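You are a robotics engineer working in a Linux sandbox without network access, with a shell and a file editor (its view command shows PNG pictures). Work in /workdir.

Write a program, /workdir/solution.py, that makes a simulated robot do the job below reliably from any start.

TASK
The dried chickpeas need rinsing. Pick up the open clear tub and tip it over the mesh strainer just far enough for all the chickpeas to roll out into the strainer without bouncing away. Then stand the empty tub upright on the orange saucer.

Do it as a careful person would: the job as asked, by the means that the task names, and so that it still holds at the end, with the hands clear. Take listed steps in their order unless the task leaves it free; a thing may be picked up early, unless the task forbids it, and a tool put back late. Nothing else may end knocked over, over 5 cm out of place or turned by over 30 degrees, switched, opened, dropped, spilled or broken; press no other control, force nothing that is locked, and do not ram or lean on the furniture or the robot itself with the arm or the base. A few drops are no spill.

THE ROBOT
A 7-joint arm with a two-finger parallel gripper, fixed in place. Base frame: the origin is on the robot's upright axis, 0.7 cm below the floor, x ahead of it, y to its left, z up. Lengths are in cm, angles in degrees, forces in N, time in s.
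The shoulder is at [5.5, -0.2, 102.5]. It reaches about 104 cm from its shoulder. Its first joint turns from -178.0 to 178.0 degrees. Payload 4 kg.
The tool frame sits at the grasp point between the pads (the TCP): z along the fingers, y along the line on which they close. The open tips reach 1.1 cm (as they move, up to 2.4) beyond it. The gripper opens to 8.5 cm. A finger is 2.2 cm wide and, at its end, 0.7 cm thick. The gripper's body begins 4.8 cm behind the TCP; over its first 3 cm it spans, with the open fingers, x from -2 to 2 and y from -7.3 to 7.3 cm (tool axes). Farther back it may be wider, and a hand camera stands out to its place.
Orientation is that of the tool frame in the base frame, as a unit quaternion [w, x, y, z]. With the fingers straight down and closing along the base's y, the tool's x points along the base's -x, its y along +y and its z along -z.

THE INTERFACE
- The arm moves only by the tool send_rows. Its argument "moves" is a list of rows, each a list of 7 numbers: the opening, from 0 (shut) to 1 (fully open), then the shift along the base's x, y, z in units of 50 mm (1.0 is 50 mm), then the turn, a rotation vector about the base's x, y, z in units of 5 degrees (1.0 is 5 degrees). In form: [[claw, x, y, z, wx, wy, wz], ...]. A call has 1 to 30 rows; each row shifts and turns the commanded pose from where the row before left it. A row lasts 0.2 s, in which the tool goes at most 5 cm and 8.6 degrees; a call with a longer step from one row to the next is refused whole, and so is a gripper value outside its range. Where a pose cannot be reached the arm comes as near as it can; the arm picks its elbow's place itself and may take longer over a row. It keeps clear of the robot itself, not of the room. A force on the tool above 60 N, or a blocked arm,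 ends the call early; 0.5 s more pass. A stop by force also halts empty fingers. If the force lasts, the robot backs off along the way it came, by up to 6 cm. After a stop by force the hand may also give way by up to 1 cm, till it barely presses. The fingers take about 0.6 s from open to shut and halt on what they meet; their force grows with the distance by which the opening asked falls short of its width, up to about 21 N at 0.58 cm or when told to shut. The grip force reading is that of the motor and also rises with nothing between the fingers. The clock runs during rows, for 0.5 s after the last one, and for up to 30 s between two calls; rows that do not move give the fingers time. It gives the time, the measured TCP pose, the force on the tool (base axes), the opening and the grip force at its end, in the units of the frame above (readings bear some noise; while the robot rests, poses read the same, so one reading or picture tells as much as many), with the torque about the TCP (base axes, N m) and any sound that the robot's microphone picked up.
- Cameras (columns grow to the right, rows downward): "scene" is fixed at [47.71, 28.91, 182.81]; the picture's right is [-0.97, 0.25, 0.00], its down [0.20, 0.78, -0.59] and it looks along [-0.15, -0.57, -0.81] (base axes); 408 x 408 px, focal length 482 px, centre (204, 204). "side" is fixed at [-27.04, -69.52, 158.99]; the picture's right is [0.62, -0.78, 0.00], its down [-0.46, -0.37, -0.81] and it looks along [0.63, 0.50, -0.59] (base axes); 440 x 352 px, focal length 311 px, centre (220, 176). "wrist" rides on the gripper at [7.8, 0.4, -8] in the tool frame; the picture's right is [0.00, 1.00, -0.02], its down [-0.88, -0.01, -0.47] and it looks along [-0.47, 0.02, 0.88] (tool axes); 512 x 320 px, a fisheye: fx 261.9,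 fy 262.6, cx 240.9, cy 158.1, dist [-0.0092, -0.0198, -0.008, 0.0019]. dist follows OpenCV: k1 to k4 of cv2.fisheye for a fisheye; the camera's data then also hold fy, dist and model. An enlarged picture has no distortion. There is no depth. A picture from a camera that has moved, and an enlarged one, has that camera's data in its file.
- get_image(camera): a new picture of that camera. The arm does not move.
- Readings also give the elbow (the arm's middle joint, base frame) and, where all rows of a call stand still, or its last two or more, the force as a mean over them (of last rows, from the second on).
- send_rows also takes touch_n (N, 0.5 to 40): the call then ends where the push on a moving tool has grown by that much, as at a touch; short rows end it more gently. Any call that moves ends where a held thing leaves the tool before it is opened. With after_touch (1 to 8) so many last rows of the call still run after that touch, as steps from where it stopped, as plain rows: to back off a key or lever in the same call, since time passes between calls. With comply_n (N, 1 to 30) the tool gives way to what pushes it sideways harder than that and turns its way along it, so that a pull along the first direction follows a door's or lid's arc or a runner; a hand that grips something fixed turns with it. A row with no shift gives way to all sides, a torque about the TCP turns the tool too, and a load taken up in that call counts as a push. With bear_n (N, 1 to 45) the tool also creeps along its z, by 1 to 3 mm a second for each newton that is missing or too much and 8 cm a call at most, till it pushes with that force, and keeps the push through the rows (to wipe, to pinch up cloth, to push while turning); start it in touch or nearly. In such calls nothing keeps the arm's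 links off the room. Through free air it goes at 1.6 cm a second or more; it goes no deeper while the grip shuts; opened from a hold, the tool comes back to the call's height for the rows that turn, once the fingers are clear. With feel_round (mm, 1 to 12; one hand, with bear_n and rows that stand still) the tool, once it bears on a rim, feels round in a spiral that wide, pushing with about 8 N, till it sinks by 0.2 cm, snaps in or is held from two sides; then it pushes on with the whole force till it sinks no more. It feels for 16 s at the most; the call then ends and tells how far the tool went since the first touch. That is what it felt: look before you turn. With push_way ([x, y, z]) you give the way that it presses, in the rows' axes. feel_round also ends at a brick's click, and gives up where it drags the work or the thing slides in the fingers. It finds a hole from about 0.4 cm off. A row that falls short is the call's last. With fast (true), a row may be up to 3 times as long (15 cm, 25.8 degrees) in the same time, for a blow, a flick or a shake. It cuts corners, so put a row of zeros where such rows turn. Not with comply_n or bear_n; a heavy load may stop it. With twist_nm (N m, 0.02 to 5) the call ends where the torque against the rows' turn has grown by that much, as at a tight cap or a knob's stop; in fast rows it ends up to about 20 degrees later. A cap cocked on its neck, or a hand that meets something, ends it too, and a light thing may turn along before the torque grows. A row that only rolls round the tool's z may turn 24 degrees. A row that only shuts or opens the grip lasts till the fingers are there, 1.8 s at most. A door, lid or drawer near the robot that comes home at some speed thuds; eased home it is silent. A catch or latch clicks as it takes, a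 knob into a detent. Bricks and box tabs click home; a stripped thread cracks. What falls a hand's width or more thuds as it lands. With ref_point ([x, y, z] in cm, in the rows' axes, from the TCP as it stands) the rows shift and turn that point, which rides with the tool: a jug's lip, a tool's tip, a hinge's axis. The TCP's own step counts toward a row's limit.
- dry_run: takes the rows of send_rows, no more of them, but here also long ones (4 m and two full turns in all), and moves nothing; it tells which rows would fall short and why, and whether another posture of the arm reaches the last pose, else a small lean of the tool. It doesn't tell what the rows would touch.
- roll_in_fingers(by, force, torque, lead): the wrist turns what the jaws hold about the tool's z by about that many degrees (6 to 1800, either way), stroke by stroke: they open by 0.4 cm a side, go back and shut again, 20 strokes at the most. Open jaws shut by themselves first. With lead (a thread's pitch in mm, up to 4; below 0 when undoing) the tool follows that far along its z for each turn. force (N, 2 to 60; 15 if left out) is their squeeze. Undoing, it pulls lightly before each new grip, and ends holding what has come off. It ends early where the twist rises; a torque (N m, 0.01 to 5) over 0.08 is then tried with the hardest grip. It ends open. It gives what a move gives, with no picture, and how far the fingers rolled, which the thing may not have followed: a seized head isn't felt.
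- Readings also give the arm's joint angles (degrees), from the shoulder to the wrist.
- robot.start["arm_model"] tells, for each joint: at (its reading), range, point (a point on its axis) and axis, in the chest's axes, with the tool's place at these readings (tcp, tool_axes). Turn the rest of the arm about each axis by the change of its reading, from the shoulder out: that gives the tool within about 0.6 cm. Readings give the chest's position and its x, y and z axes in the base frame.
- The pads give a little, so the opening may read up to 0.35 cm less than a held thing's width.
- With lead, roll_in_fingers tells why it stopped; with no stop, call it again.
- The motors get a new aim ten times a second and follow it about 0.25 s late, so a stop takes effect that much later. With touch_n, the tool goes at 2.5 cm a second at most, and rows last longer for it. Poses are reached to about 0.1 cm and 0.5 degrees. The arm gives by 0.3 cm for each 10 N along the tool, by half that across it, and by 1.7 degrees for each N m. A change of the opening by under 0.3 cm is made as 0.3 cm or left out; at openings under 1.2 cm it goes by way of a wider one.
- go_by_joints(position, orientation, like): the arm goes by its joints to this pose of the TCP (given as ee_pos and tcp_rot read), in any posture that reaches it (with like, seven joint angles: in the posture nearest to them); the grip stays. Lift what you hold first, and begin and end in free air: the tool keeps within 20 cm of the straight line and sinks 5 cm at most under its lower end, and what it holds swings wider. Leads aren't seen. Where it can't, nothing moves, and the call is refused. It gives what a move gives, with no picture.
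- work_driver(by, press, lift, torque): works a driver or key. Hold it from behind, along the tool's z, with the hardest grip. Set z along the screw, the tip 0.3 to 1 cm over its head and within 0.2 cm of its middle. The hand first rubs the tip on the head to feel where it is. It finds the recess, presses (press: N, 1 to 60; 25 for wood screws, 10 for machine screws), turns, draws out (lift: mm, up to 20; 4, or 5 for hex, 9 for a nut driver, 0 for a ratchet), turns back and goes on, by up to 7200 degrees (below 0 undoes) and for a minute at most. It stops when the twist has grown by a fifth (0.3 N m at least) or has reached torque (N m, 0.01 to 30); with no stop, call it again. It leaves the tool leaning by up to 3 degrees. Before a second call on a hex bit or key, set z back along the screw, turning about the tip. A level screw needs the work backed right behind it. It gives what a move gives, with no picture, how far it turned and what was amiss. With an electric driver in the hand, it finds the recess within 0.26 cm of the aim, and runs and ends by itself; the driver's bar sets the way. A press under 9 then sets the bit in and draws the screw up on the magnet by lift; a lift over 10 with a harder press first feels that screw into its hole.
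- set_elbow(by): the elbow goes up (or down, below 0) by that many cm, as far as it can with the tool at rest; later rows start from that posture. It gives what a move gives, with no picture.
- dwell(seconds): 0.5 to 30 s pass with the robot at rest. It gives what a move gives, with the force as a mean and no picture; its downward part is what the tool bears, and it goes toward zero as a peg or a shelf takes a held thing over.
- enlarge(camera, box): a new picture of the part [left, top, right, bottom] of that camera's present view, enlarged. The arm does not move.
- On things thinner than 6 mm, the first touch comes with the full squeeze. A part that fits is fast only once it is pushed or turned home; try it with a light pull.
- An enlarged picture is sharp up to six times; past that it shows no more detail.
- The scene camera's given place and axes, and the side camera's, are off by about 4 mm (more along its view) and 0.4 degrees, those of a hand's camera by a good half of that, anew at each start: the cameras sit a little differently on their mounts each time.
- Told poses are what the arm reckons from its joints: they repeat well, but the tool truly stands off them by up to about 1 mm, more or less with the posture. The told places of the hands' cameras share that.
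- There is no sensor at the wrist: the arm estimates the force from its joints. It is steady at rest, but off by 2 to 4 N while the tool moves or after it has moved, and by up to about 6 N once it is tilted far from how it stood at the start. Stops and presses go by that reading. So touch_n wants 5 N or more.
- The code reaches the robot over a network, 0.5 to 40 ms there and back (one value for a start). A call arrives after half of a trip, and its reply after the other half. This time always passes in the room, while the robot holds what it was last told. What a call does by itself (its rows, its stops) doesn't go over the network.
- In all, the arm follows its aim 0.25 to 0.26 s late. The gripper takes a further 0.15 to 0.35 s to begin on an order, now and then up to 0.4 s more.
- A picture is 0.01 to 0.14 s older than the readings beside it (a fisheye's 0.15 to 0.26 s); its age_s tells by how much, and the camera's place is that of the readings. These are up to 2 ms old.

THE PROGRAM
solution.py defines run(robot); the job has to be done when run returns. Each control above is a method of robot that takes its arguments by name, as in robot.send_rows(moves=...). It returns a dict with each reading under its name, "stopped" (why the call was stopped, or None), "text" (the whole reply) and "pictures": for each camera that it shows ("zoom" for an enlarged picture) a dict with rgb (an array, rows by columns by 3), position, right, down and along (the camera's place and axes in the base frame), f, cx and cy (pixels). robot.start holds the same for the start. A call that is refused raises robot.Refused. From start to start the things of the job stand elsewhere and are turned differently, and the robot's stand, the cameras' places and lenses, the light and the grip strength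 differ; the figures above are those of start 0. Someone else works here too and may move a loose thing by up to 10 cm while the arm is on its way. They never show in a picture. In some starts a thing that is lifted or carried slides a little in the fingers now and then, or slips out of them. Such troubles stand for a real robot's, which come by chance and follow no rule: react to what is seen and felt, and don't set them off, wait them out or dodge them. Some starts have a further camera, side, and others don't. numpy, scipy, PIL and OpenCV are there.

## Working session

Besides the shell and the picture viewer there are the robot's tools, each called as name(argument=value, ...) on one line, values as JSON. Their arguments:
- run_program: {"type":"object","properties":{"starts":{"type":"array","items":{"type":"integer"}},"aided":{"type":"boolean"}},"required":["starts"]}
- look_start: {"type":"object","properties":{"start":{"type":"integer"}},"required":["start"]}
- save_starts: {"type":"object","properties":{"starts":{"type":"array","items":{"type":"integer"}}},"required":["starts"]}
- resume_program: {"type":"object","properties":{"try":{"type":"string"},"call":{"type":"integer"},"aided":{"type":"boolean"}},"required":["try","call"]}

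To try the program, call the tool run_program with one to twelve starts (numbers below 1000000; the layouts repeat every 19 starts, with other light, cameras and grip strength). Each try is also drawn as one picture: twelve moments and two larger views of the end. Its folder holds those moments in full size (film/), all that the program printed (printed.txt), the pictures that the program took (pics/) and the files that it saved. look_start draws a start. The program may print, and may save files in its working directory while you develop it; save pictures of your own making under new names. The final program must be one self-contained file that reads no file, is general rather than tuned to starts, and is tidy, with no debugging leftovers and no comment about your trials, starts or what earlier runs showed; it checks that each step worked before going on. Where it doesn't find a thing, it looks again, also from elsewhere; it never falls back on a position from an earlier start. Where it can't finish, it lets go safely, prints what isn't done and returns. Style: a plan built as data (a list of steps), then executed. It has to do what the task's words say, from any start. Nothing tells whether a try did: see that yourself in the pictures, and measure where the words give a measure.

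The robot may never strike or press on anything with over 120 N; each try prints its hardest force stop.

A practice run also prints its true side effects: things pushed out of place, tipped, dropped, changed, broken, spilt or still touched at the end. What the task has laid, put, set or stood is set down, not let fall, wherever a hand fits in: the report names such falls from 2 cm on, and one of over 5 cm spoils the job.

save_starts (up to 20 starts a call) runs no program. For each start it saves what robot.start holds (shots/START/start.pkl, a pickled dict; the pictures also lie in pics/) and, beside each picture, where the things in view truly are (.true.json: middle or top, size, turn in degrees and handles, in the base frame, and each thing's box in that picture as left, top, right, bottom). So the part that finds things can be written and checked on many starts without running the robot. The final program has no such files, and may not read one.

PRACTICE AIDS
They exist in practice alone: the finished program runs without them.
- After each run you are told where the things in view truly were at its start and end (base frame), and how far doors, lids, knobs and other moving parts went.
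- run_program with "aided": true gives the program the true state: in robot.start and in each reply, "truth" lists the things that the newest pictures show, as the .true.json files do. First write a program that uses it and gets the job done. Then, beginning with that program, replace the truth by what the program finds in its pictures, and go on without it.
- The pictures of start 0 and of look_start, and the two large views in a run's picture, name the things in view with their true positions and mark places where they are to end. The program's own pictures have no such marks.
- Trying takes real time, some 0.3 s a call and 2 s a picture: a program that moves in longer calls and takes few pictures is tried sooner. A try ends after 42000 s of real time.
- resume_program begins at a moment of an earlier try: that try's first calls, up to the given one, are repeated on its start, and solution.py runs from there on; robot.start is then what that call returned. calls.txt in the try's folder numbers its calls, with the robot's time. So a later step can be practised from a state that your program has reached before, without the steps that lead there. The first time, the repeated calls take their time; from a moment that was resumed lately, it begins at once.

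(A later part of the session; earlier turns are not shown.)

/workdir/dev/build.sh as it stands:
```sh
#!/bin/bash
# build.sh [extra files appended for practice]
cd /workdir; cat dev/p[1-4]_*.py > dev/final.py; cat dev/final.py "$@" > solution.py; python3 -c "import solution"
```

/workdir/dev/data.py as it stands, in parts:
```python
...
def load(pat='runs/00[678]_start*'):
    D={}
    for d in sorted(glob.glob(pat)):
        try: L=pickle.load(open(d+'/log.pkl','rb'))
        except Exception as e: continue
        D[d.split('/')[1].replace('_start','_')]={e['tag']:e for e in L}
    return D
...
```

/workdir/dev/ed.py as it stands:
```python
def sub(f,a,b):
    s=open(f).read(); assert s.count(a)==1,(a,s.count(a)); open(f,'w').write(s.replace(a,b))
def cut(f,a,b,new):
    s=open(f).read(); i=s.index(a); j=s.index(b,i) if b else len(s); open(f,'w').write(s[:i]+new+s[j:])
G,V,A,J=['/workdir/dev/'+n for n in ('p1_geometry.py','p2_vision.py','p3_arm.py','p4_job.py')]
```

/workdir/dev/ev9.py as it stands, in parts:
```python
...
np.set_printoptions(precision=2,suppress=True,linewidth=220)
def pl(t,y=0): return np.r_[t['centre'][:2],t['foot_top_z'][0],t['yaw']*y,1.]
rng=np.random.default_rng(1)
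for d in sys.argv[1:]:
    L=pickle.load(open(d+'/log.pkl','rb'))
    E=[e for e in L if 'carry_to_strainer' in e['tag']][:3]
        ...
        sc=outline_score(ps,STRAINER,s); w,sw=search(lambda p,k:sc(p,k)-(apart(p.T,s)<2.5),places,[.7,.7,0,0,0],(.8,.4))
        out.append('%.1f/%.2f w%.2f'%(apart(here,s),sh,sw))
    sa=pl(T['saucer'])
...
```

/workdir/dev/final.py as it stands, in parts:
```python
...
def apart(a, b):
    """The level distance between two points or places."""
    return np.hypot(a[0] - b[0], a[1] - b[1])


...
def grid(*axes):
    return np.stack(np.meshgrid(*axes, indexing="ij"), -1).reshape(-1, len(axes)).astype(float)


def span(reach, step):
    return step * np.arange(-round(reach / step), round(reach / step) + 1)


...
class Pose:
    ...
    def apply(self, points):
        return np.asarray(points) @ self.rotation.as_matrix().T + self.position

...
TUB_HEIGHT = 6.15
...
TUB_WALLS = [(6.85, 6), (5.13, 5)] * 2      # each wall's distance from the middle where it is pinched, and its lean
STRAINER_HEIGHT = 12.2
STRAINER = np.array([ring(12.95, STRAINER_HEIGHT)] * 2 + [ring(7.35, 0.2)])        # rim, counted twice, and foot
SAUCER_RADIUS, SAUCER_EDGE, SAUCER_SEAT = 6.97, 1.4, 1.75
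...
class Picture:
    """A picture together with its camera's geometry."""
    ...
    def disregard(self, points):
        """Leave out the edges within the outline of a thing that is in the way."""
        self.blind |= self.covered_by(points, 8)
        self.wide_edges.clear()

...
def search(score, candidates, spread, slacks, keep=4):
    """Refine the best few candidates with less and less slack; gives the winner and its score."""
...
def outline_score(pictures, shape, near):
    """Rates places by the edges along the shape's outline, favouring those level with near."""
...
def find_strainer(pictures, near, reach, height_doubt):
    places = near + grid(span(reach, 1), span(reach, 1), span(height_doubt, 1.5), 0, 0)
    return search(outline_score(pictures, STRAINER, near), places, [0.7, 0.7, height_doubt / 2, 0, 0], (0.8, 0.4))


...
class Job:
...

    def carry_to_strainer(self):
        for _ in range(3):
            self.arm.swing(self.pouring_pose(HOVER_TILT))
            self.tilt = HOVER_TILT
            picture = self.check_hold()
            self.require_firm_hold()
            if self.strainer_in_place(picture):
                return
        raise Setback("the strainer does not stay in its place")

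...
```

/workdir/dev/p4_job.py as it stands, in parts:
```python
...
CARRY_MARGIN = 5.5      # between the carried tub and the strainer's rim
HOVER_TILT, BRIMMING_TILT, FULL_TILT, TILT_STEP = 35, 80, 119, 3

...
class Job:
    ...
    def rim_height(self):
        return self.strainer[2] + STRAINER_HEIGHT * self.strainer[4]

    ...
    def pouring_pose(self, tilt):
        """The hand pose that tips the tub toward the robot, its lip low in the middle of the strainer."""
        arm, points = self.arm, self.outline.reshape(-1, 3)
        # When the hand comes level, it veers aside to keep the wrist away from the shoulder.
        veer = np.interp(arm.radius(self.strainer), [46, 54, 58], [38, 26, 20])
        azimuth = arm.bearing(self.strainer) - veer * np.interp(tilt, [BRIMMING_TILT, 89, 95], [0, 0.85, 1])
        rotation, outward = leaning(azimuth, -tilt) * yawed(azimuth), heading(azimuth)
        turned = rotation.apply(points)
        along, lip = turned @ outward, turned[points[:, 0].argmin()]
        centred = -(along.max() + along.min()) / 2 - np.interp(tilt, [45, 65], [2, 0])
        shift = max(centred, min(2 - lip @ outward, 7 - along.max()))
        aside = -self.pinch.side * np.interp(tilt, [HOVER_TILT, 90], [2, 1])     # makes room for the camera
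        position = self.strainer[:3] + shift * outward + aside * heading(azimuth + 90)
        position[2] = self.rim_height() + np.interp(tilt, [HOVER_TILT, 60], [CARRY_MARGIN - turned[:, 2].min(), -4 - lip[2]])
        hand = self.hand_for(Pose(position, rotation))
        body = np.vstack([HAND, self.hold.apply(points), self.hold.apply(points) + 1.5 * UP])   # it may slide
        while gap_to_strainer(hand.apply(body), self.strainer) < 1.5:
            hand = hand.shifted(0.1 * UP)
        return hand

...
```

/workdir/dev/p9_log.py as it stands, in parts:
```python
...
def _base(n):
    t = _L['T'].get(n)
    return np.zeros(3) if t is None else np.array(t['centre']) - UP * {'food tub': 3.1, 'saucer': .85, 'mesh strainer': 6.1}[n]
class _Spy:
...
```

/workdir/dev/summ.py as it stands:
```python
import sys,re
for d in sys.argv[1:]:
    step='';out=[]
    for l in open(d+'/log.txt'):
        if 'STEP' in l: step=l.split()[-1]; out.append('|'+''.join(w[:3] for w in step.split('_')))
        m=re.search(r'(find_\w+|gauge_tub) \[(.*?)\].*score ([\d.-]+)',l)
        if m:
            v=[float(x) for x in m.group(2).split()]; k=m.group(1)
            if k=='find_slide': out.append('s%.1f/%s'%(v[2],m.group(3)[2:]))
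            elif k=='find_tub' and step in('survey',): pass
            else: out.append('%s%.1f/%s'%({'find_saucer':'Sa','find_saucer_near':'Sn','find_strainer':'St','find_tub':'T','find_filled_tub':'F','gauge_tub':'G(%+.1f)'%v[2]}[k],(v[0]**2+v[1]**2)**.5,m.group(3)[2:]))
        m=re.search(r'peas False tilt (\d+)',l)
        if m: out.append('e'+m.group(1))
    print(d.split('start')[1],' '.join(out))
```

View /workdir/dev/m.png

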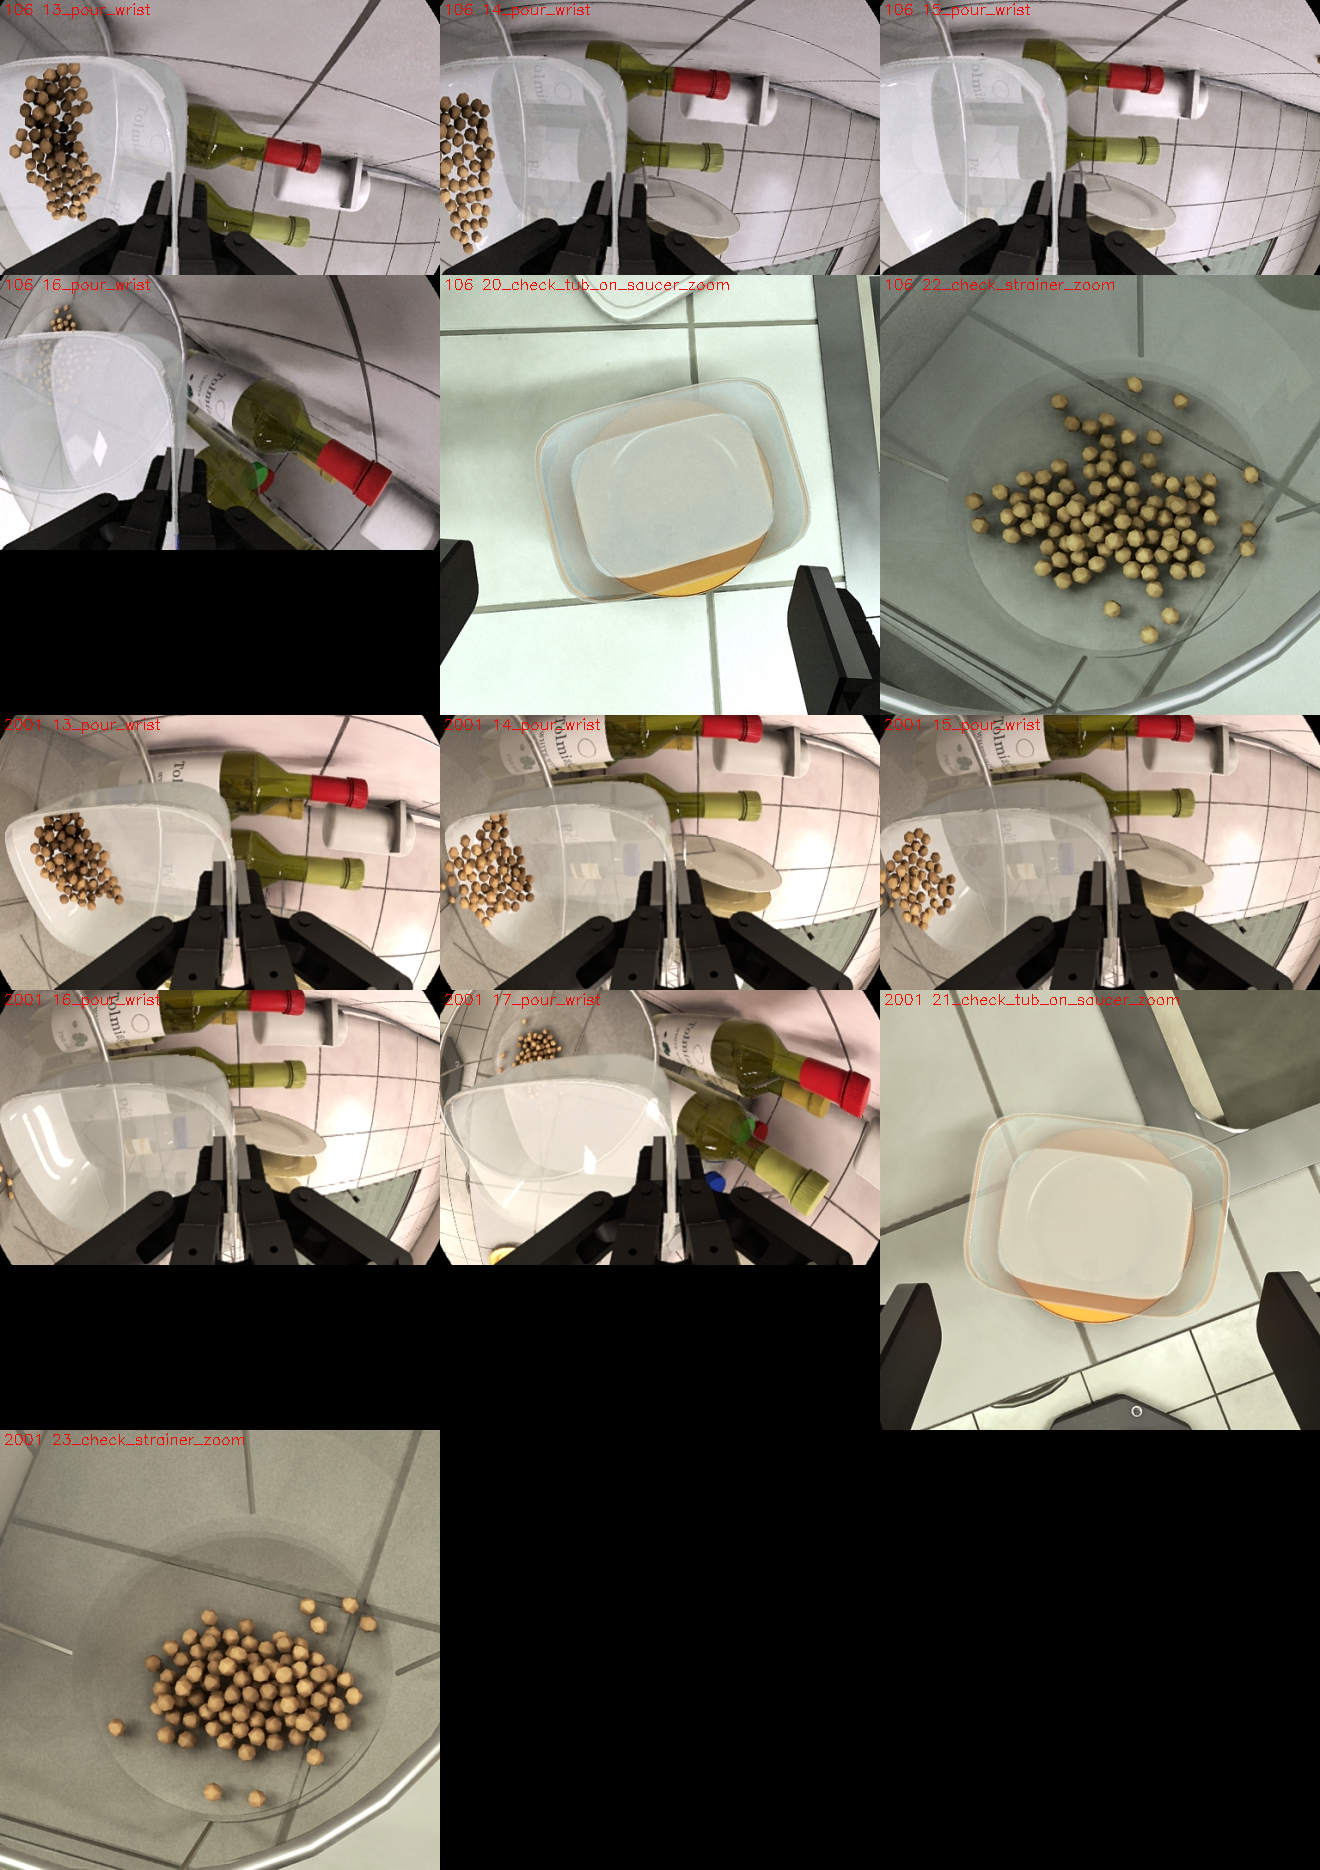

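```bash
cd /workdir && cat > dev/ev10.py <<'E'
import sys,pickle,glob; sys.path.insert(0,'dev')
from final import *
def pl(t,y=0): return np.r_[t['centre'][:2],t['foot_top_z'][0],t['yaw']*y,1.]
for d in sys.argv[1:]:
    L=pickle.load(open(d+'/log.pkl','rb'))
    E=[e for e in L if 'carry_to_strainer' in e['tag']][:2]
    T=L[-1]['T']; s=pl(T['mesh strainer']); P=[Picture(e['pic']) for e in E]
    v=Picture([e for e in L if 'survey_scene' in e['tag']][1]['pic']); seen,sc0=find_strainer([v],s,2,0)
    if sc0>.36: P[1].eye=P[1].eye+s[:3]-seen[:3]
    c=np.array(E[0]['T']['food tub']['centre']); R=Rotation.from_quat(E[0]['q'])
    P[0].disregard(c+R.apply(grid([-5.5,5.5],[-6,6],[-3,3])))
    out=['%.2f'%sc0]
    for ps in ([P[0]],[P[1]],P):
        here,sh=find_strainer(ps,s,0,0)
        places=s+grid(span(20,1),span(20,1),0,0,0); places=places[apart(places.T,s)>3]
        sc=outline_score(ps,STRAINER,s); w,sw=search(lambda p,k:sc(p,k)-(apart(p.T,s)<2),places,[.7,.7,0,0,0],(.8,.4))
        out.append('%.1f/%.2f w%.2f'%(apart(here,s),sh,sw))
    print(d.split('start')[1],' | '.join(out),np.round(P[1].eye))
E
python3 dev/ev10.py runs/01[234]_*
```

```text
0 0.62 | 0.3/0.22 w0.26 | 0.1/0.55 w0.32 | 0.2/0.38 w0.23 [ 49.  29. 183.]
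1 0.62 | 0.5/0.35 w0.21 | 0.3/0.63 w0.34 | 0.2/0.48 w0.24 [ 39. -79. 162.]
12 0.48 | 0.3/0.32 w0.23 | 0.3/0.49 w0.22 | 0.2/0.40 w0.19 [ -3. -64. 164.]
13 0.71 | 0.7/0.25 w0.21 | 0.1/0.66 w0.28 | 0.4/0.44 w0.23 [ 60. -73. 183.]
17 0.49 | 0.3/0.28 w0.19 | 0.3/0.47 w0.26 | 0.2/0.38 w0.20 [-73. -70. 216.]
18 0.60 | 0.0/0.24 w0.24 | 0.0/0.51 w0.26 | 0.0/0.37 w0.20 [ 56.  38. 173.]
2 0.59 | 0.9/0.25 w0.25 | 0.3/0.53 w0.25 | 0.2/0.37 w0.19 [ 11. -92. 161.]
21 0.51 | 0.6/0.32 w0.18 | 0.0/0.46 w0.21 | 0.3/0.38 w0.17 [-11. -71. 166.]
25 0.54 | 0.4/0.29 w0.25 | 0.2/0.48 w0.22 | 0.3/0.38 w0.19 [ -6. -57. 179.]
3 0.63 | 0.3/0.30 w0.22 | 0.2/0.57 w0.24 | 0.1/0.42 w0.19 [ 38. -80. 174.]
4 0.61 | 0.6/0.40 w0.25 | 0.0/0.48 w0.22 | 0.4/0.42 w0.19 [  7. -84. 170.]
8 0.47 | 0.6/0.34 w0.24 | 0.3/0.49 w0.27 | 0.1/0.37 w0.20 [-19. -42. 162.]
19 0.51 | 0.2/0.24 w0.27 | 0.2/0.51 w0.24 | 0.1/0.37 w0.20 [  2. -73. 181.]
20 0.76 | 0.1/0.21 w0.18 | 0.2/0.68 w0.31 | 0.1/0.44 w0.24 [ 53. -65. 176.]
22 0.69 | 0.1/0.33 w0.27 | 0.2/0.60 w0.34 | 0.2/0.46 w0.27 [ 33.  35. 177.]
23 0.57 | 0.1/0.33 w0.26 | 0.0/0.50 w0.24 | 0.0/0.41 w0.19 [  5. -90. 160.]
24 0.45 | 0.3/0.34 w0.29 | 0.2/0.48 w0.22 | 0.1/0.39 w0.21 [ -6. -61. 171.]
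1000 0.68 | 0.6/0.28 w0.20 | 0.0/0.57 w0.30 | 0.2/0.42 w0.23 [ 32. -76. 178.]
101 0.62 | 0.2/0.32 w0.19 | 0.1/0.53 w0.21 | 0.0/0.42 w0.18 [-15. -84. 203.]
102 0.66 | 0.2/0.31 w0.22 | 0.4/0.54 w0.31 | 0.2/0.42 w0.24 [ 30. -71. 184.]
104 0.41 | 0.1/0.31 w0.21 | 0.2/0.40 w0.28 | 0.2/0.35 w0.23 [ 68.  36. 168.]
105 0.53 | 0.3/0.42 w0.18 | 0.1/0.47 w0.26 | 0.1/0.44 w0.23 [ 14. -83. 159.]
106 0.47 | 0.5/0.19 w0.25 | 0.0/0.47 w0.24 | 0.2/0.32 w0.18 [ -5. -61. 163.]
109 0.50 | 0.2/0.26 w0.24 | 0.1/0.47 w0.20 | 0.0/0.36 w0.19 [-18. -51. 166.]
110 0.51 | 0.5/0.41 w0.28 | 0.2/0.47 w0.25 | 0.3/0.43 w0.19 [ -8. -73. 162.]
111 0.68 | 0.6/0.26 w0.20 | 0.2/0.61 w0.30 | 0.2/0.42 w0.21 [ 45.  22. 184.]
2001 0.60 | 0.2/0.27 w0.27 | 0.4/0.48 w0.27 | 0.2/0.37 w0.20 [  1. -86. 157.]
3002 0.44 | 0.5/0.33 w0.26 | 0.2/0.45 w0.25 | 0.3/0.36 w0.19 [-20. -53. 177.]
4003 0.43 | 0.1/0.32 w0.21 | 0.0/0.55 w0.30 | 0.1/0.43 w0.22 [  0. -40. 179.]
```

```bash
cd /workdir && dev/build.sh && (python3 -m pyflakes solution.py || true); awk 'length>120{print FILENAME": "FNR": "length}' solution.py; sed -n '/^class Job/,/picking up/p' solution.py; sed -n '/def carry_to_strainer/,/def tip_to/p' solution.py
```

```text
solution.py: 730: 125
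class Job:
    """What is known of the things, and the steps that act on them.

    A held tub's pose has its origin at the middle of the foot and its x axis toward the pinched wall.
    """

    def __init__(self, robot):
        self.arm = Arm(robot)
        self.tub = self.strainer = self.saucer = None   # places
        self.overview = None                            # the tub, enlarged, as the survey saw it
        self.fixed_views = {}                           # each fixed camera's picture from the survey
        self.pinch = None
        self.outline = None                             # the tub's loops in its own frame
        self.hold = None                                # the tub's pose in the tool frame
        self.tilt = 0
        self.tipped = False                             # the tub has been tipped, so it may be empty
        self.poured = False                             # it has been seen to be empty

    # ------------------------------------------------------------ finding

    def survey(self):
        arm = self.arm
        bearing, height = arm.bearing(arm.pose.position), arm.pose.apply(arm.wrist_eye)[2]
        scene, saucer = self.saucer_from_afar()
        if self.tub is not None:
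            bearing, height = arm.bearing(self.tub), self.saucer[2] + 45
        elif saucer is not None:
            spots = [spot for spot, _ in speckled_spots(scene, saucer, 45, 3) if arm.radius(spot) < 80]
            bearing, height = arm.bearing([*spots, saucer][0]), saucer[2] + 45
        for turn in (0, 15, -15, 40, -40, 80, -80):
            missing = self.find_things(arm.look_from(arm.point_at(bearing + turn, 41, height), 42), saucer)
            if not missing:
                return
            _, saucer = self.saucer_from_afar()
        raise Setback(f"the {missing} was not found")

    def saucer_from_afar(self):
        for camera in self.arm.fixed_eyes:
            picture = self.arm.look(camera)
            saucer, score = find_saucer(picture)
            if score > 0.5:
                return picture, saucer
        return None, None

    def find_things(self, picture, saucer_from_afar):
        """Note the places of all three things, or name the one that the picture doesn't show."""
        saucer, score = find_saucer(picture)
        if score < 0.5:
            saucer = saucer_from_afar
        if saucer is None and self.saucer is not None:
            saucer = self.saucer_under_tub(picture)
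        if saucer is None:
            return "saucer"
        self.fixed_views = {camera: self.arm.look(camera) for camera in self.arm.fixed_eyes}
        if self.tipped:
            tub, _ = find_tub([picture, *self.fixed_views.values()], self.tub, 20, 1.5)
            tub, score = find_tub([picture], tub, 2, 0)
        else:
            tub, score = find_filled_tub(picture, saucer, 55)
        if score < 0.42:
            return "tub"
        strainer, _ = find_strainer([picture, self.fixed_views["scene"]], np.r_[tub[:2], saucer[2], 0, 1], 60, 1.5)
        strainer, score = find_strainer([picture], strainer, 3, 1.5)
        if score < 0.45:
            return "strainer"
        self.tub, self.strainer, self.saucer = tub, strainer, saucer
        self.overview = None if self.tipped else self.arm.look_closer("wrist", picture, tub[:3] + 3 * UP, 12)
        return None

    def saucer_under_tub(self, picture):
        """The saucer near its last place, where the tub may veil it; None if it isn't seen."""
        saucer, score = find_saucer_near(picture, self.saucer, MOVE_REACH)
        return saucer if score > (0.14 if apart(saucer, self.saucer) < 1.5 else 0.24) else None

    def measure_tub(self):
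        """Look into the tub from above; with the overview, this also tells its size and the counter's height."""
        arm = self.arm
        eye = arm.point_at(arm.bearing(self.tub), min(arm.radius(self.tub) - 3, 60), self.tub[2] + 33)
        picture = arm.look_from(eye, 34)
        if self.tipped:
            tub, _ = find_tub([picture], self.tub, MOVE_REACH, 0)
        else:
            tub, _ = find_filled_tub(picture, self.tub, MOVE_REACH)
        if tub is None:
            raise Setback("the tub is no longer where it was")
        close_up = arm.look_closer("wrist", picture, tub[:3] + 3 * UP, 12)
        tub, score = find_tub([close_up], tub, 3, 1.5)
        if score < 0.58:
            raise Setback("no upright tub is to be seen from above")
        if self.overview is not None:
            gauged, joint_score = gauge_tub([close_up, self.overview], tub)
            if joint_score > 0.8 * score:
                tub = gauged
            self.strainer = at_height(self.strainer, self.overview.eye, tub[2])
            self.saucer = at_height(self.saucer, self.overview.eye, tub[2])
            self.align_fixed_cameras()
        if self.tipped and apart(tub, self.saucer) > 15:    # nearer by, the saucer's colour shows through
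            self.poured = not shows_chickpeas(close_up, stand(TUB[1], tub[None]))
        self.tub, self.overview = tub, None
        return close_up

    def align_fixed_cameras(self):
        """Shift each fixed camera so that it sees the strainer where the more exact wrist camera does."""
        for camera, picture in self.fixed_views.items():
            seen, score = find_strainer([picture], self.strainer, 2, 0)
            if score > 0.36:
                self.arm.fixed_eyes[camera] = picture.eye + self.strainer[:3] - seen[:3]

    # ------------------------------------------------------------ picking up
    def carry_to_strainer(self):
        for _ in range(3):
            self.arm.swing(self.pouring_pose(HOVER_TILT))
            self.tilt = HOVER_TILT
            picture = self.check_hold()
            self.require_firm_hold()
            if self.strainer_in_place(picture):
                return
        raise Setback("the strainer does not stay in its place")

    def strainer_in_place(self, picture):
        """Whether the strainer stands where it was; if it has been moved, note where to."""
        picture.disregard(self.held_tub().apply(self.outline))
        pictures = [picture] + [self.arm.look(camera) for camera in self.arm.fixed_eyes]
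        here, score_here = find_strainer(pictures, self.strainer, 0, 0)
        strainer, score = best_of([(here, score_here + 0.03), find_strainer(pictures, self.strainer, MOVE_REACH, 0)])
        if apart(strainer, self.strainer) < 1.5:
            return True
        if score < 0.3:
            raise Setback("the strainer is not to be seen")
        self.strainer = strainer
        return False
    def tip_to(self, tilt, turn_speed):
python3.13: No module named pyflakes
```

```bash
cd /workdir && python3 - <<'E'
import sys; sys.path.insert(0,'dev')
from ed import *
sub(J,'''        position[2] = self.rim_height() + np.interp(tilt, [HOVER_TILT, 60], [CARRY_MARGIN - turned[:, 2].min(), -4 - lip[2]])
''','''        above, within = CARRY_MARGIN - turned[:, 2].min(), -LIP_DEPTH - lip[2]
        position[2] = self.rim_height() + np.interp(tilt, [HOVER_TILT, 60], [above, within])
''')
sub(J,'''HOVER_TILT, BRIMMING_TILT, FULL''','''LIP_DEPTH = 4           # of the pouring lip under the strainer's rim
HOVER_TILT, BRIMMING_TILT, FULL''')
import pickle,glob
print({str([L[-1]['T'][n].get('size') for n in ('food tub','saucer','mesh strainer')]) for L in (pickle.load(open(d+'/log.pkl','rb')) for d in glob.glob('runs/014_*'))})
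E
cat > dev/x3.py <<'E'

# ---- wrong model sizes and no side camera (practice only)
_run3 = run
def run(robot):
    global TUB, TUB_HEIGHT, TUB_WALLS, STRAINER, STRAINER_HEIGHT, SAUCER_RADIUS, SAUCER_EDGE, SAUCER_SEAT
    x = [t for t in robot.start['truth'] if t['name'] == 'food tub'][0]['centre'][0]
    table = {44.5: (1.05, .95, .95), 54.9: (.95, 1.05, 1.05), 43.9: (1.05, 1.05, 1.05), 51.8: (.95, .95, .95), 60.4: (1.05, .95, 1.05), 46.3: (.95, 1.05, .95)}
    a, b, c = table[min(table, key=lambda k: abs(k - x))]; print('model scales', a, b, c)
    TUB = TUB * a; TUB_HEIGHT *= a; TUB_WALLS = [(d * a, l) for d, l in TUB_WALLS]
    STRAINER = STRAINER * b; STRAINER_HEIGHT *= b; SAUCER_RADIUS *= c; SAUCER_EDGE *= c; SAUCER_SEAT *= c
    robot.start['pictures'].pop('side', None)
    _run3(robot)
E
dev/build.sh dev/p9_log.py dev/x3.py
```

```text
{'[[14.6, 10.8, 6.2], [14.0, 14.0, 1.8], [25.4, 24.8, 12.3]]'}
```

run_program(starts=[38,39,40,41,45,55], aided=true)

```text
start 38: the program ran to its end; ended at 251 s after 154 calls; force stops 0; side effects: none; picture: runs/015_start38/film.png
truly, at the start (base frame, cm): food tub middle [44.5, -34.5, 90.0], turned 144.0 degrees; mesh strainer middle [57.1, -16.8, 93.0], turned -34.0 degrees; saucer middle [16.8, -47.5, 87.7], turned -153.0 degrees
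truly, at the end (base frame, cm): food tub middle [15.8, -47.3, 91.6], turned 166.0 degrees; mesh strainer middle [57.1, -16.8, 93.0], turned -34.0 degrees; saucer middle [16.8, -47.5, 87.7], turned -153.0 degrees; bottom light switch middle [67.5, -9.6, 136.6], turned to 20.0 degrees (shut 0.0, open 20.0); middle light switch middle [67.5, -9.6, 139.0], turned to 20.0 degrees (shut 0.0, open 20.0); top light switch middle [67.5, -9.6, 141.4], turned to 20.0 degrees (shut 0.0, open 20.0); wine bottle middle [67.3, -34.0, 103.6], turned -22.0 degrees; wine bottle middle [75.2, -24.7, 103.6], turned -98.0 degrees; melamine plate middle [68.4, -51.2, 120.2], turned -49.0 degrees; melamine plate middle [65.0, -53.8, 119.4], turned -48.0 degrees; melamine plate middle [58.1, -59.3, 118.6], turned -50.0 degrees; peppercorn jar middle [66.0, -43.7, 95.9], turned -53.0 degrees
truly, parts that move: bottom light switch turns from 0 (shut) to 20 (open) degrees: 20 at the start, 20 to 20 on the way, 20 at the end; middle light switch turns from 0 (shut) to 20 (open) degrees: 20 at the start, 20 to 20 on the way, 20 at the end; top light switch turns from 0 (shut) to 20 (open) degrees: 20 at the start, 20 to 20 on the way, 20 at the end
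model scales 1.05 0.95 0.95
Could not carry the tub over the saucer: the saucer is not to be seen.
Could not pinch the wall: the fingers did not close on the tub's wall.
Done: the tub is emptied and stands on the saucer.

start 39: the program ran to its end; ended at 129 s after 81 calls; force stops 0; side effects: none; picture: runs/015_start39/film.png
truly, at the start (base frame, cm): food tub middle [54.9, -19.1, 88.4], turned -38.0 degrees; mesh strainer middle [67.7, -4.2, 91.4], turned -31.0 degrees; saucer middle [50.9, -36.8, 86.2], turned 127.0 degrees; bottom light switch middle [76.5, 4.2, 135.0], turned to 20.0 degrees (shut 0.0, open 20.0); middle light switch middle [76.5, 4.2, 137.4], turned to 20.0 degrees (shut 0.0, open 20.0); top light switch middle [76.5, 4.2, 139.8], turned to 20.0 degrees (shut 0.0, open 20.0)
truly, at the end (base frame, cm): food tub middle [50.8, -36.8, 90.1], turned -75.0 degrees; mesh strainer middle [67.7, -4.2, 91.4], turned -31.0 degrees; saucer middle [50.9, -36.8, 86.2], turned 127.0 degrees; bottom light switch middle [76.5, 4.2, 135.0], turned to 20.0 degrees (shut 0.0, open 20.0); middle light switch middle [76.5, 4.2, 137.4], turned to 20.0 degrees (shut 0.0, open 20.0); top light switch middle [76.5, 4.2, 139.8], turned to 20.0 degrees (shut 0.0, open 20.0); wine bottle middle [80.4, -18.4, 102.0], turned -103.0 degrees
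truly, parts that move: bottom light switch turns from 0 (shut) to 20 (open) degrees: 20 at the start, 20 to 20 on the way, 20 at the end; middle light switch turns from 0 (shut) to 20 (open) degrees: 20 at the start, 20 to 20 on the way, 20 at the end; top light switch turns from 0 (shut) to 20 (open) degrees: 20 at the start, 20 to 20 on the way, 20 at the end
model scales 0.95 1.05 1.05
Done: the tub is emptied and stands on the saucer.

start 40: the program ran to its end; ended at 137 s after 81 calls; force stops 0; side effects: none; picture: runs/015_start40/film.png
truly, at the start (base frame, cm): food tub middle [43.9, -39.2, 89.8], turned -61.0 degrees; mesh strainer middle [61.6, -20.2, 92.9], turned -53.0 degrees; saucer middle [36.7, -59.4, 87.6], turned 132.0 degrees
truly, at the end (base frame, cm): food tub middle [36.6, -59.4, 91.6], turned -30.0 degrees; mesh strainer middle [61.6, -20.2, 92.9], turned -53.0 degrees; saucer middle [36.8, -59.4, 87.6], turned 132.0 degrees; bottom light switch middle [70.5, -13.1, 136.4], turned to 20.0 degrees (shut 0.0, open 20.0); middle light switch middle [70.5, -13.1, 138.8], turned to 20.0 degrees (shut 0.0, open 20.0); top light switch middle [70.5, -13.1, 141.2], turned to 20.0 degrees (shut 0.0, open 20.0); wine bottle middle [72.1, -34.5, 103.5], turned -71.0 degrees; wine bottle middle [79.3, -29.5, 103.5], turned -101.0 degrees
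truly, parts that move: bottom light switch turns from 0 (shut) to 20 (open) degrees: 20 at the start, 20 to 20 on the way, 20 at the end; middle light switch turns from 0 (shut) to 20 (open) degrees: 20 at the start, 20 to 20 on the way, 20 at the end; top light switch turns from 0 (shut) to 20 (open) degrees: 20 at the start, 20 to 20 on the way, 20 at the end
model scales 1.05 1.05 1.05
Done: the tub is emptied and stands on the saucer.

start 41: the program ran to its end; ended at 128 s after 81 calls; force stops 0; side effects: none; picture: runs/015_start41/film.png
truly, at the start (base frame, cm): food tub middle [51.8, -24.6, 89.3], turned -120.0 degrees; mesh strainer middle [67.6, -4.8, 92.3], turned -47.0 degrees; saucer middle [47.7, -47.9, 87.0], turned 117.0 degrees; bottom light switch middle [75.7, 5.5, 135.8], turned to 20.0 degrees (shut 0.0, open 20.0); middle light switch middle [75.7, 5.5, 138.2], turned to 20.0 degrees (shut 0.0, open 20.0); top light switch middle [75.7, 5.5, 140.6], turned to 20.0 degrees (shut 0.0, open 20.0)
truly, at the end (base frame, cm): food tub middle [47.5, -47.9, 91.0], turned 164.0 degrees; mesh strainer middle [67.6, -4.8, 92.3], turned -47.0 degrees; saucer middle [47.7, -47.9, 87.0], turned 117.0 degrees; bottom light switch middle [75.7, 5.5, 135.8], turned to 20.0 degrees (shut 0.0, open 20.0); middle light switch middle [75.7, 5.5, 138.2], turned to 20.0 degrees (shut 0.0, open 20.0); top light switch middle [75.7, 5.5, 140.6], turned to 20.0 degrees (shut 0.0, open 20.0); wine bottle middle [81.6, -18.9, 102.9], turned -68.0 degrees
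truly, parts that move: bottom light switch turns from 0 (shut) to 20 (open) degrees: 20 at the start, 20 to 20 on the way, 20 at the end; middle light switch turns from 0 (shut) to 20 (open) degrees: 20 at the start, 20 to 20 on the way, 20 at the end; top light switch turns from 0 (shut) to 20 (open) degrees: 20 at the start, 20 to 20 on the way, 20 at the end
model scales 0.95 0.95 0.95
Done: the tub is emptied and stands on the saucer.

start 45: the program ran to its end; ended at 133 s after 81 calls; force stops 0; side effects: none; picture: runs/015_start45/film.png
truly, at the start (base frame, cm): food tub middle [60.4, -41.3, 89.7], turned 143.0 degrees; mesh strainer middle [65.4, -12.0, 92.8], turned -37.0 degrees; saucer middle [36.8, -46.7, 87.5], turned -154.0 degrees
truly, at the end (base frame, cm): food tub middle [37.0, -46.7, 91.5], turned -180.0 degrees; mesh strainer middle [65.4, -12.0, 92.8], turned -37.0 degrees; saucer middle [36.7, -46.7, 87.5], turned -154.0 degrees; bottom light switch middle [74.1, -1.6, 136.3], turned to 20.0 degrees (shut 0.0, open 20.0); middle light switch middle [74.1, -1.6, 138.7], turned to 20.0 degrees (shut 0.0, open 20.0); top light switch middle [74.1, -1.6, 141.1], turned to 20.0 degrees (shut 0.0, open 20.0); wine bottle middle [78.7, -24.2, 103.4], turned -104.0 degrees
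truly, parts that move: bottom light switch turns from 0 (shut) to 20 (open) degrees: 20 at the start, 20 to 20 on the way, 20 at the end; middle light switch turns from 0 (shut) to 20 (open) degrees: 20 at the start, 20 to 20 on the way, 20 at the end; top light switch turns from 0 (shut) to 20 (open) degrees: 20 at the start, 20 to 20 on the way, 20 at the end
model scales 1.05 0.95 1.05
Done: the tub is emptied and stands on the saucer.

start 55: the program ran to its end; ended at 123 s after 77 calls; force stops 0; side effects: none; picture: runs/015_start55/film.png
truly, at the start (base frame, cm): food tub middle [46.3, -24.5, 89.8], turned 129.0 degrees; mesh strainer middle [62.5, -10.2, 92.8], turned -58.0 degrees; saucer middle [35.4, -50.1, 87.6], turned -111.0 degrees
truly, at the end (base frame, cm): food tub middle [35.5, -49.8, 91.5], turned -90.0 degrees; mesh strainer middle [62.5, -10.2, 92.8], turned -58.0 degrees; saucer middle [35.4, -50.1, 87.6], turned -111.0 degrees; bottom light switch middle [72.4, -1.6, 136.4], turned to 20.0 degrees (shut 0.0, open 20.0); middle light switch middle [72.4, -1.6, 138.8], turned to 20.0 degrees (shut 0.0, open 20.0); top light switch middle [72.4, -1.6, 141.2], turned to 20.0 degrees (shut 0.0, open 20.0); wine bottle middle [74.7, -24.2, 103.4], turned -54.0 degrees; wine bottle middle [82.0, -16.0, 103.4], turned -84.0 degrees; peppercorn jar middle [73.2, -34.4, 95.7], turned -137.0 degrees; melamine plate middle [74.1, -45.9, 119.2], turned -43.0 degrees; melamine plate middle [77.2, -43.0, 120.0], turned -43.0 degrees; melamine plate middle [67.7, -52.0, 118.5], turned -44.0 degrees
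truly, parts that move: bottom light switch turns from 0 (shut) to 20 (open) degrees: 20 at the start, 20 to 20 on the way, 20 at the end; middle light switch turns from 0 (shut) to 20 (open) degrees: 20 at the start, 20 to 20 on the way, 20 at the end; top light switch turns from 0 (shut) to 20 (open) degrees: 20 at the start, 20 to 20 on the way, 20 at the end
model scales 0.95 1.05 0.95
Done: the tub is emptied and stands on the saucer.
```

```bash
cd /workdir && python3 dev/summ.py runs/015_*; grep -v 'send\|go_b\|peas' runs/015_start38/log.txt | cut -c1-130 | sed -n 1,84p; grep -h -A3 'STEP reach' runs/015_*/log.txt | grep find_tub
```

```text
38 |sur Sa2.1/74 Sa1.3/48 F0.3/55 St1.0/41 St1.1/59 |meatub T0.1/66 F0.1/66 T0.1/85 G(+0.1)0.1/83 St0.8/52 |reaovewal T0.3/67 |pinwal |lif s-0.1/62 s-0.0/64 |cartostr s-0.1/57 St0.1/38 St0.1/38 |pou s-0.1/58 e107 s-0.1/64 e35 |cartosau s-0.1/60 s-0.1/68 Sn0.1/20 Sa44.0/25 |putbac s-0.1/62 s-0.1/65 |letgo |sur Sa1.2/74 Sa1.2/60 St1.0/51 St1.1/60 |meatub T0.1/78 T0.1/90 e0 |reaovewal T0.3/74 |pinwal |letgo |sur Sa1.2/74 Sa1.0/55 St0.9/55 St1.1/60 |meatub T0.1/79 T0.2/90 e0 |reaovewal T0.2/76 |pinwal |lif s-0.1/63 s-0.1/62 |cartosau s-0.1/62 s-0.1/62 Sn1.0/42 s-0.1/62 Sn1.1/38 |setonsau |letgo |chetubonsau T0.2/79 T0.2/89 Sn0.3/49 |chestr St0.7/60
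39 |sur Sa2.6/75 Sa0.7/77 F0.4/55 St1.5/55 St1.2/70 |meatub T0.3/61 F0.3/61 T0.4/88 G(+0.3)0.3/84 St0.6/40 |reaovewal T0.3/63 |pinwal |lif s0.5/57 s0.2/56 |cartostr s0.7/54 St0.3/32 St0.3/32 |pou s0.5/55 e107 s0.5/58 e35 |cartosau s0.4/60 s0.5/62 Sn0.3/49 |setonsau |letgo |chetubonsau T0.5/77 T0.4/92 Sn0.5/31 |chestr St0.3/65
40 |sur Sa2.1/78 Sa1.5/73 F0.8/60 St1.6/54 St1.1/71 |meatub T0.3/62 F0.3/62 T0.2/85 G(-0.3)0.2/81 St0.2/43 |reaovewal T0.1/58 |pinwal |lif s0.1/54 s-0.0/53 |cartostr s1.4/55 St0.1/39 St0.1/39 |pou s1.3/57 e107 s1.4/60 e35 |cartosau s2.5/58 s3.0/64 Sn0.2/49 |setonsau |letgo |chetubonsau T0.3/75 T0.2/89 Sn0.1/36 |chestr St0.3/65
41 |sur Sa5.7/78 Sa1.8/77 F1.2/71 St1.4/45 St1.9/67 |meatub T0.7/67 F0.7/67 T0.6/84 G(+1.0)0.6/77 St3.4/53 |reaovewal T0.6/66 |pinwal |lif s0.3/61 s0.3/56 |cartostr s0.4/55 St0.4/41 St0.4/41 |pou s0.3/55 e106 s0.3/62 e35 |cartosau s0.3/58 s0.4/64 Sn0.7/51 |setonsau |letgo |chetubonsau T0.6/73 T0.5/91 Sn0.4/31 |chestr St0.8/63
45 |sur Sa3.5/77 Sa0.8/77 F1.8/70 St0.5/50 St1.9/70 |meatub T0.3/72 F0.3/72 T0.3/86 G(-0.1)0.1/80 St0.1/47 |reaovewal T0.1/68 |pinwal |lif s-0.3/60 s0.0/59 |cartostr s0.5/58 St0.3/36 St0.3/36 |pou s0.8/58 e107 s1.4/64 e35 |cartosau s2.8/65 s2.8/70 Sn0.1/51 |setonsau |letgo |chetubonsau T0.3/72 T0.1/93 Sn0.4/46 |chestr St0.1/67
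55 |sur Sa8.2/67 Sa2.3/76 F0.6/59 St0.9/47 St1.3/61 |meatub T0.5/59 F0.5/59 T0.5/82 G(+1.0)0.5/82 St2.4/53 |reaovewal T0.4/66 |pinwal |lif s0.5/61 s0.8/57 |cartostr s1.6/56 St0.3/38 St0.3/38 |pou s1.8/56 e104 s1.8/70 e35 |cartosau s2.2/72 s2.7/74 Sn0.6/51 |setonsau |letgo |chetubonsau T0.5/78 T0.4/90 Sn0.3/32 |chestr St0.3/65
   0.0 STEP survey
   1.0    find_saucer [-1.26 -1.63  3.87  0.    1.  ] score 0.74 0.1s
   8.5    find_saucer [0.84 1.02 2.56 0.   1.  ] score 0.48 0.1s
   9.7    find_tub [ 0.25 -0.09 -2.23 -1.36  1.  ] score 0.55 0.5s
   9.7    find_tub [23.4  -7.54  5.97  7.92  1.  ] score 0.31 0.3s
   9.7    find_tub [ 21.88 -21.84   3.52  79.29   1.  ] score 0.35 0.3s
   9.7    find_filled_tub [ 0.25 -0.09 -2.23 -1.36  1.  ] score 0.55 1.1s
   9.7    find_strainer [-0.83 -0.57  1.42  0.    1.  ] score 0.41 1.6s
   9.7    find_strainer [-0.88 -0.67  2.67  0.    1.  ] score 0.59 0.2s
   9.7 STEP measure_tub
  15.5    find_tub [-0.07  0.08 -1.83 -2.2   1.  ] score 0.66 0.5s
  15.5    find_filled_tub [-0.07  0.08 -1.83 -2.2   1.  ] score 0.66 0.5s
  15.5    find_tub [ 0.    0.09 -1.26 -1.12  1.  ] score 0.85 0.6s
  15.5    gauge_tub [-0.05  0.14  0.12 -1.09  0.96] score 0.83 0.5s
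  15.5    find_strainer [-0.59 -0.54  0.12  0.    1.06] score 0.52 0.1s
  15.5 STEP reach_over_wall
  24.9    find_tub [-0.17 -0.23  0.29 -1.22  0.96] score 0.67 0.4s
  24.9 STEP pinch_wall
  34.2 STEP lift
  37.1    find_slide [-0.04 -0.01 -0.05] [ 0.11 -0.83  0.59] score 0.62 err [ 0.28 -0.01 -0.37] tilt 1
  41.0    find_slide [-0.12 -0.04 -0.01] [ 0.09 -1.02  0.81] score 0.64 err [ 0.2   0.01 -0.31] tilt 1
  41.0 STEP carry_to_strainer
  52.4    find_slide [ 0.01 -0.05 -0.13] [-0.93 -0.95 -0.14] score 0.57 err [ 0.04 -0.07 -0.31] tilt 36
  54.0    find_strainer [-0.01 -0.06  0.12  0.    1.06] score 0.38 0.3s
  54.0    find_strainer [-0.01 -0.06  0.12  0.    1.06] score 0.38 0.4s
  54.0 STEP pour
  60.2    find_slide [-0.03 -0.02 -0.06] [-0.45 -0.64  0.9 ] score 0.58 err [ 0.16 -0.1  -0.36] tilt 80
  99.8    find_slide [-0.13 -0.09 -0.08] [-0.43  0.01  0.98] score 0.64 err [ 0.05 -0.2  -0.35] tilt 35
  99.8 STEP carry_to_saucer
 107.7    find_slide [-0.09 -0.12 -0.09] [-0.71  0.04  0.52] score 0.60 err [ 0.15 -0.05 -0.32] tilt 0
 111.2    find_slide [-0.07 -0.05 -0.1 ] [-0.54  0.44  0.15] score 0.68 err [ 0.14  0.04 -0.29] tilt 0
 111.2    find_saucer_near [-0.07 -0.07  0.17  0.    1.08] score 0.20 0.1s
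 112.9    find_saucer [34.84 26.82 53.95  0.    1.  ] score 0.25 0.0s
 112.9 STEP put_back
 119.3    find_slide [-0.12 -0.07 -0.12] [-0.57 -0.21  0.95] score 0.62 err [ 0.24 -0.03 -0.36] tilt 0
 123.2    find_slide [-0.14 -0.06 -0.05] [-0.41 -0.07  0.98] score 0.65 err [ 0.23  0.01 -0.28] tilt 0
 135.2 STEP let_go
 136.7 STEP survey
 137.8    find_saucer [-0.37 -1.1   3.8   0.    1.  ] score 0.74 0.1s
 143.8    find_saucer [0.65 0.98 2.29 0.   1.  ] score 0.60 0.1s
 145.0    find_tub [-0.06  0.16  0.31  0.49  0.96] score 0.69 3.6s
 145.0    find_tub [-0.01  0.13 -0.07 -1.91  0.96] score 0.75 0.2s
 145.0    find_strainer [-0.83 -0.62  1.67  0.    1.  ] score 0.51 1.4s
 145.0    find_strainer [-0.96 -0.62  2.56  0.    1.  ] score 0.60 0.2s
 145.0 STEP measure_tub
 152.7    find_tub [ 0.01  0.05  0.23 -1.27  0.96] score 0.78 0.7s
 152.7    find_tub [-0.07  0.08  0.17 -0.48  0.96] score 0.90 0.6s
 152.7 STEP reach_over_wall
 161.7    find_tub [-0.18 -0.22  0.28 -0.19  0.96] score 0.74 0.4s
 161.7 STEP pinch_wall
 171.0 STEP let_go
 178.8 STEP survey
 179.8    find_saucer [-0.37 -1.11  3.82  0.    1.  ] score 0.74 0.1s
 185.9    find_saucer [0.67 0.77 2.19 0.   1.  ] score 0.55 0.0s
 187.0    find_tub [-0.01  0.17  0.23  0.3   0.96] score 0.70 3.5s
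 187.0    find_tub [-0.02  0.05 -0.42 -0.36  0.96] score 0.80 0.2s
 187.0    find_strainer [-0.66 -0.61  1.85  0.    1.  ] score 0.55 1.3s
 187.0    find_strainer [-0.89 -0.66  2.67  0.    1.  ] score 0.60 0.2s
 187.0 STEP measure_tub
 194.7    find_tub [-0.01  0.12  0.09 -0.19  0.96] score 0.79 0.7s
 194.7    find_tub [-0.1   0.15  0.21 -0.21  0.96] score 0.90 0.6s
 194.7 STEP reach_over_wall
 203.0    find_tub [-0.2  -0.13  0.32 -0.57  0.96] score 0.76 0.4s
 203.0 STEP pinch_wall
 212.1 STEP lift
 215.0    find_slide [-0.1  -0.05 -0.05] [-0.7  -0.34  1.03] score 0.63 err [ 0.17  0.01 -0.31] tilt 1
 218.8    find_slide [-0.05 -0.   -0.1 ] [-0.78 -0.27  0.82] score 0.62 err [ 0.21  0.1  -0.42] tilt 0
 218.8 STEP carry_to_saucer
 223.8    find_slide [-0.02 -0.05 -0.12] [-0.51  0.08  0.36] score 0.62 err [ 0.13 -0.02 -0.43] tilt 1
 227.3    find_slide [-0.08 -0.08 -0.06] [-0.75 -0.52  1.05] score 0.62 err [ 0.09  0.   -0.4 ] tilt 0
 227.3    find_saucer_near [-0.81 -0.53  2.19  0.    1.  ] score 0.42 0.1s
 229.9    find_slide [-0.09 -0.1  -0.09] [-0.9  -0.51  0.91] score 0.62 err [ 0.09  0.   -0.32] tilt 1
 229.9    find_saucer_near [-0.93 -0.65  2.19  0.    1.  ] score 0.38 0.1s
 229.9 STEP set_on_saucer
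 233.8 STEP let_go
 241.6 STEP check_tub_on_saucer
 245.4    find_tub [-0.17  0.13 -0.18  0.04  0.96] score 0.79 0.8s
 245.4    find_tub [-0.1   0.12 -0.03 -0.17  0.96] score 0.89 0.7s
 245.4    find_saucer_near [-0.02  0.34  2.19  0.    1.  ] score 0.49 0.1s
 245.4 STEP check_strainer
 250.9    find_strainer [-0.65 -0.23  2.67  0.    1.  ] score 0.60 0.4s
  24.9    find_tub [-0.17 -0.23  0.29 -1.22  0.96] score 0.67 0.4s
 161.7    find_tub [-0.18 -0.22  0.28 -0.19  0.96] score 0.74 0.4s
 203.0    find_tub [-0.2  -0.13  0.32 -0.57  0.96] score 0.76 0.4s
  25.2    find_tub [0.26 0.05 0.3  0.47 1.04] score 0.63 0.5s
  26.4    find_tub [ 0.04 -0.09 -0.27  0.65  0.97] score 0.58 0.4s
  25.2    find_tub [-0.06 -0.56  0.97 -0.37  1.03] score 0.66 0.5s
  24.5    find_tub [-0.05 -0.06  0.13  0.33  0.97] score 0.68 0.4s
  25.8    find_tub [ 0.07 -0.4   0.77 -0.61  1.03] score 0.66 0.5s
```

```bash
cd /workdir && awk '$1>=161 && $1<=179' runs/015_start38/log.txt | cut -c1-160; for d in runs/01[2345]_*; do grep -B1 'STEP lift' $d/log.txt | grep send | awk '{printf "%s ", $NF}'; done; echo; for d in runs/01[2345]_*; do awk '/STEP lift/{f=1} /STEP (let_go|put_back)/{f=0} f&&/send|go_b/{sub(/stopped.*/,""); if(m==""||$NF<m)m=$NF; if($NF>M)M=$NF} END{printf "%s-%s ",m,M}' $d/log.txt; done
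```

```text
 161.7    find_tub [-0.18 -0.22  0.28 -0.19  0.96] score 0.74 0.4s
 161.7 STEP pinch_wall
 164.2     send [38.24, -29.8, 99.14] [-42, 16, 2, 98, -1, 60, -84] [0.6, -1.4, 0.9] 3.02   
 165.1     send [38.21, -30.26, 97.13] [-44, 18, 0, 99, 0, 57, -83] [0.6, 0.1, 1.9] 3.02   
 168.8     send [38.77, -30.75, 91.4] [-44, 23, 0, 104, -1, 47, -83] [-0.6, 0.8, 6.8] 3.1   
 171.0     send [38.85, -30.76, 91.3] [-44, 24, 0, 104, -1, 47, -83] [0.1, 0.6, 4.6] 0.0   
 171.0 STEP let_go
 173.3     send [38.86, -30.78, 91.37] [-44, 24, 0, 103, -1, 48, -83] [1.2, -0.5, 3.3] 2.99   
 175.0     send [38.32, -30.42, 97.16] [-43, 18, 1, 99, -1, 57, -83] [0.4, -1.5, -2.2] 2.99   
 176.7     send [38.39, -30.37, 109.05] [-42, 14, 2, 83, -1, 78, -83] [0.0, -0.7, 0.2] 2.99   
 178.8     send [38.39, -30.37, 109.01] [-42, 14, 2, 83, -1, 78, -83] [0.0, -0.7, 0.2] 8.53   
 178.8 STEP survey
0.4 0.31 0.27 0.27 0.4 0.38 0.41 0.41 0.4 0.4 0.39 0.29 0.39 0.39 0.39 0.33 0.4 0.38 0.38 0.4 0.4 0.4 0.4 0.33 0.4 0.4 0.41 0.41 0.31 0.4 0.42 0.4 0.39 0.4 0.28 0.4 0.4 0.27 0.4 0.42 0.4 0.4 
0.4-0.4 0.31-0.31 0.27-0.32 0.27-0.27 0.4-0.4 0.38-0.38 0.41-0.41 0.41-0.41 0.4-0.4 0.4-0.4 0.39-0.39 0.29-0.29 0.39-0.39 0.0-3.0 0.0-3.01 0.4-0.4 0.4-0.4 0.3-0.33 0.4-0.4 0.4-0.4 0.41-0.41 0.41-0.41 0.27-0.31 0.4-0.4 0.42-0.42 0.4-0.4 0.39-0.39 0.4-0.4 0.28-0.28 0.4-0.4 0.27-0.32 0.4-0.4 0.42-0.42 0.4-0.4 0.4-0.4 
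```

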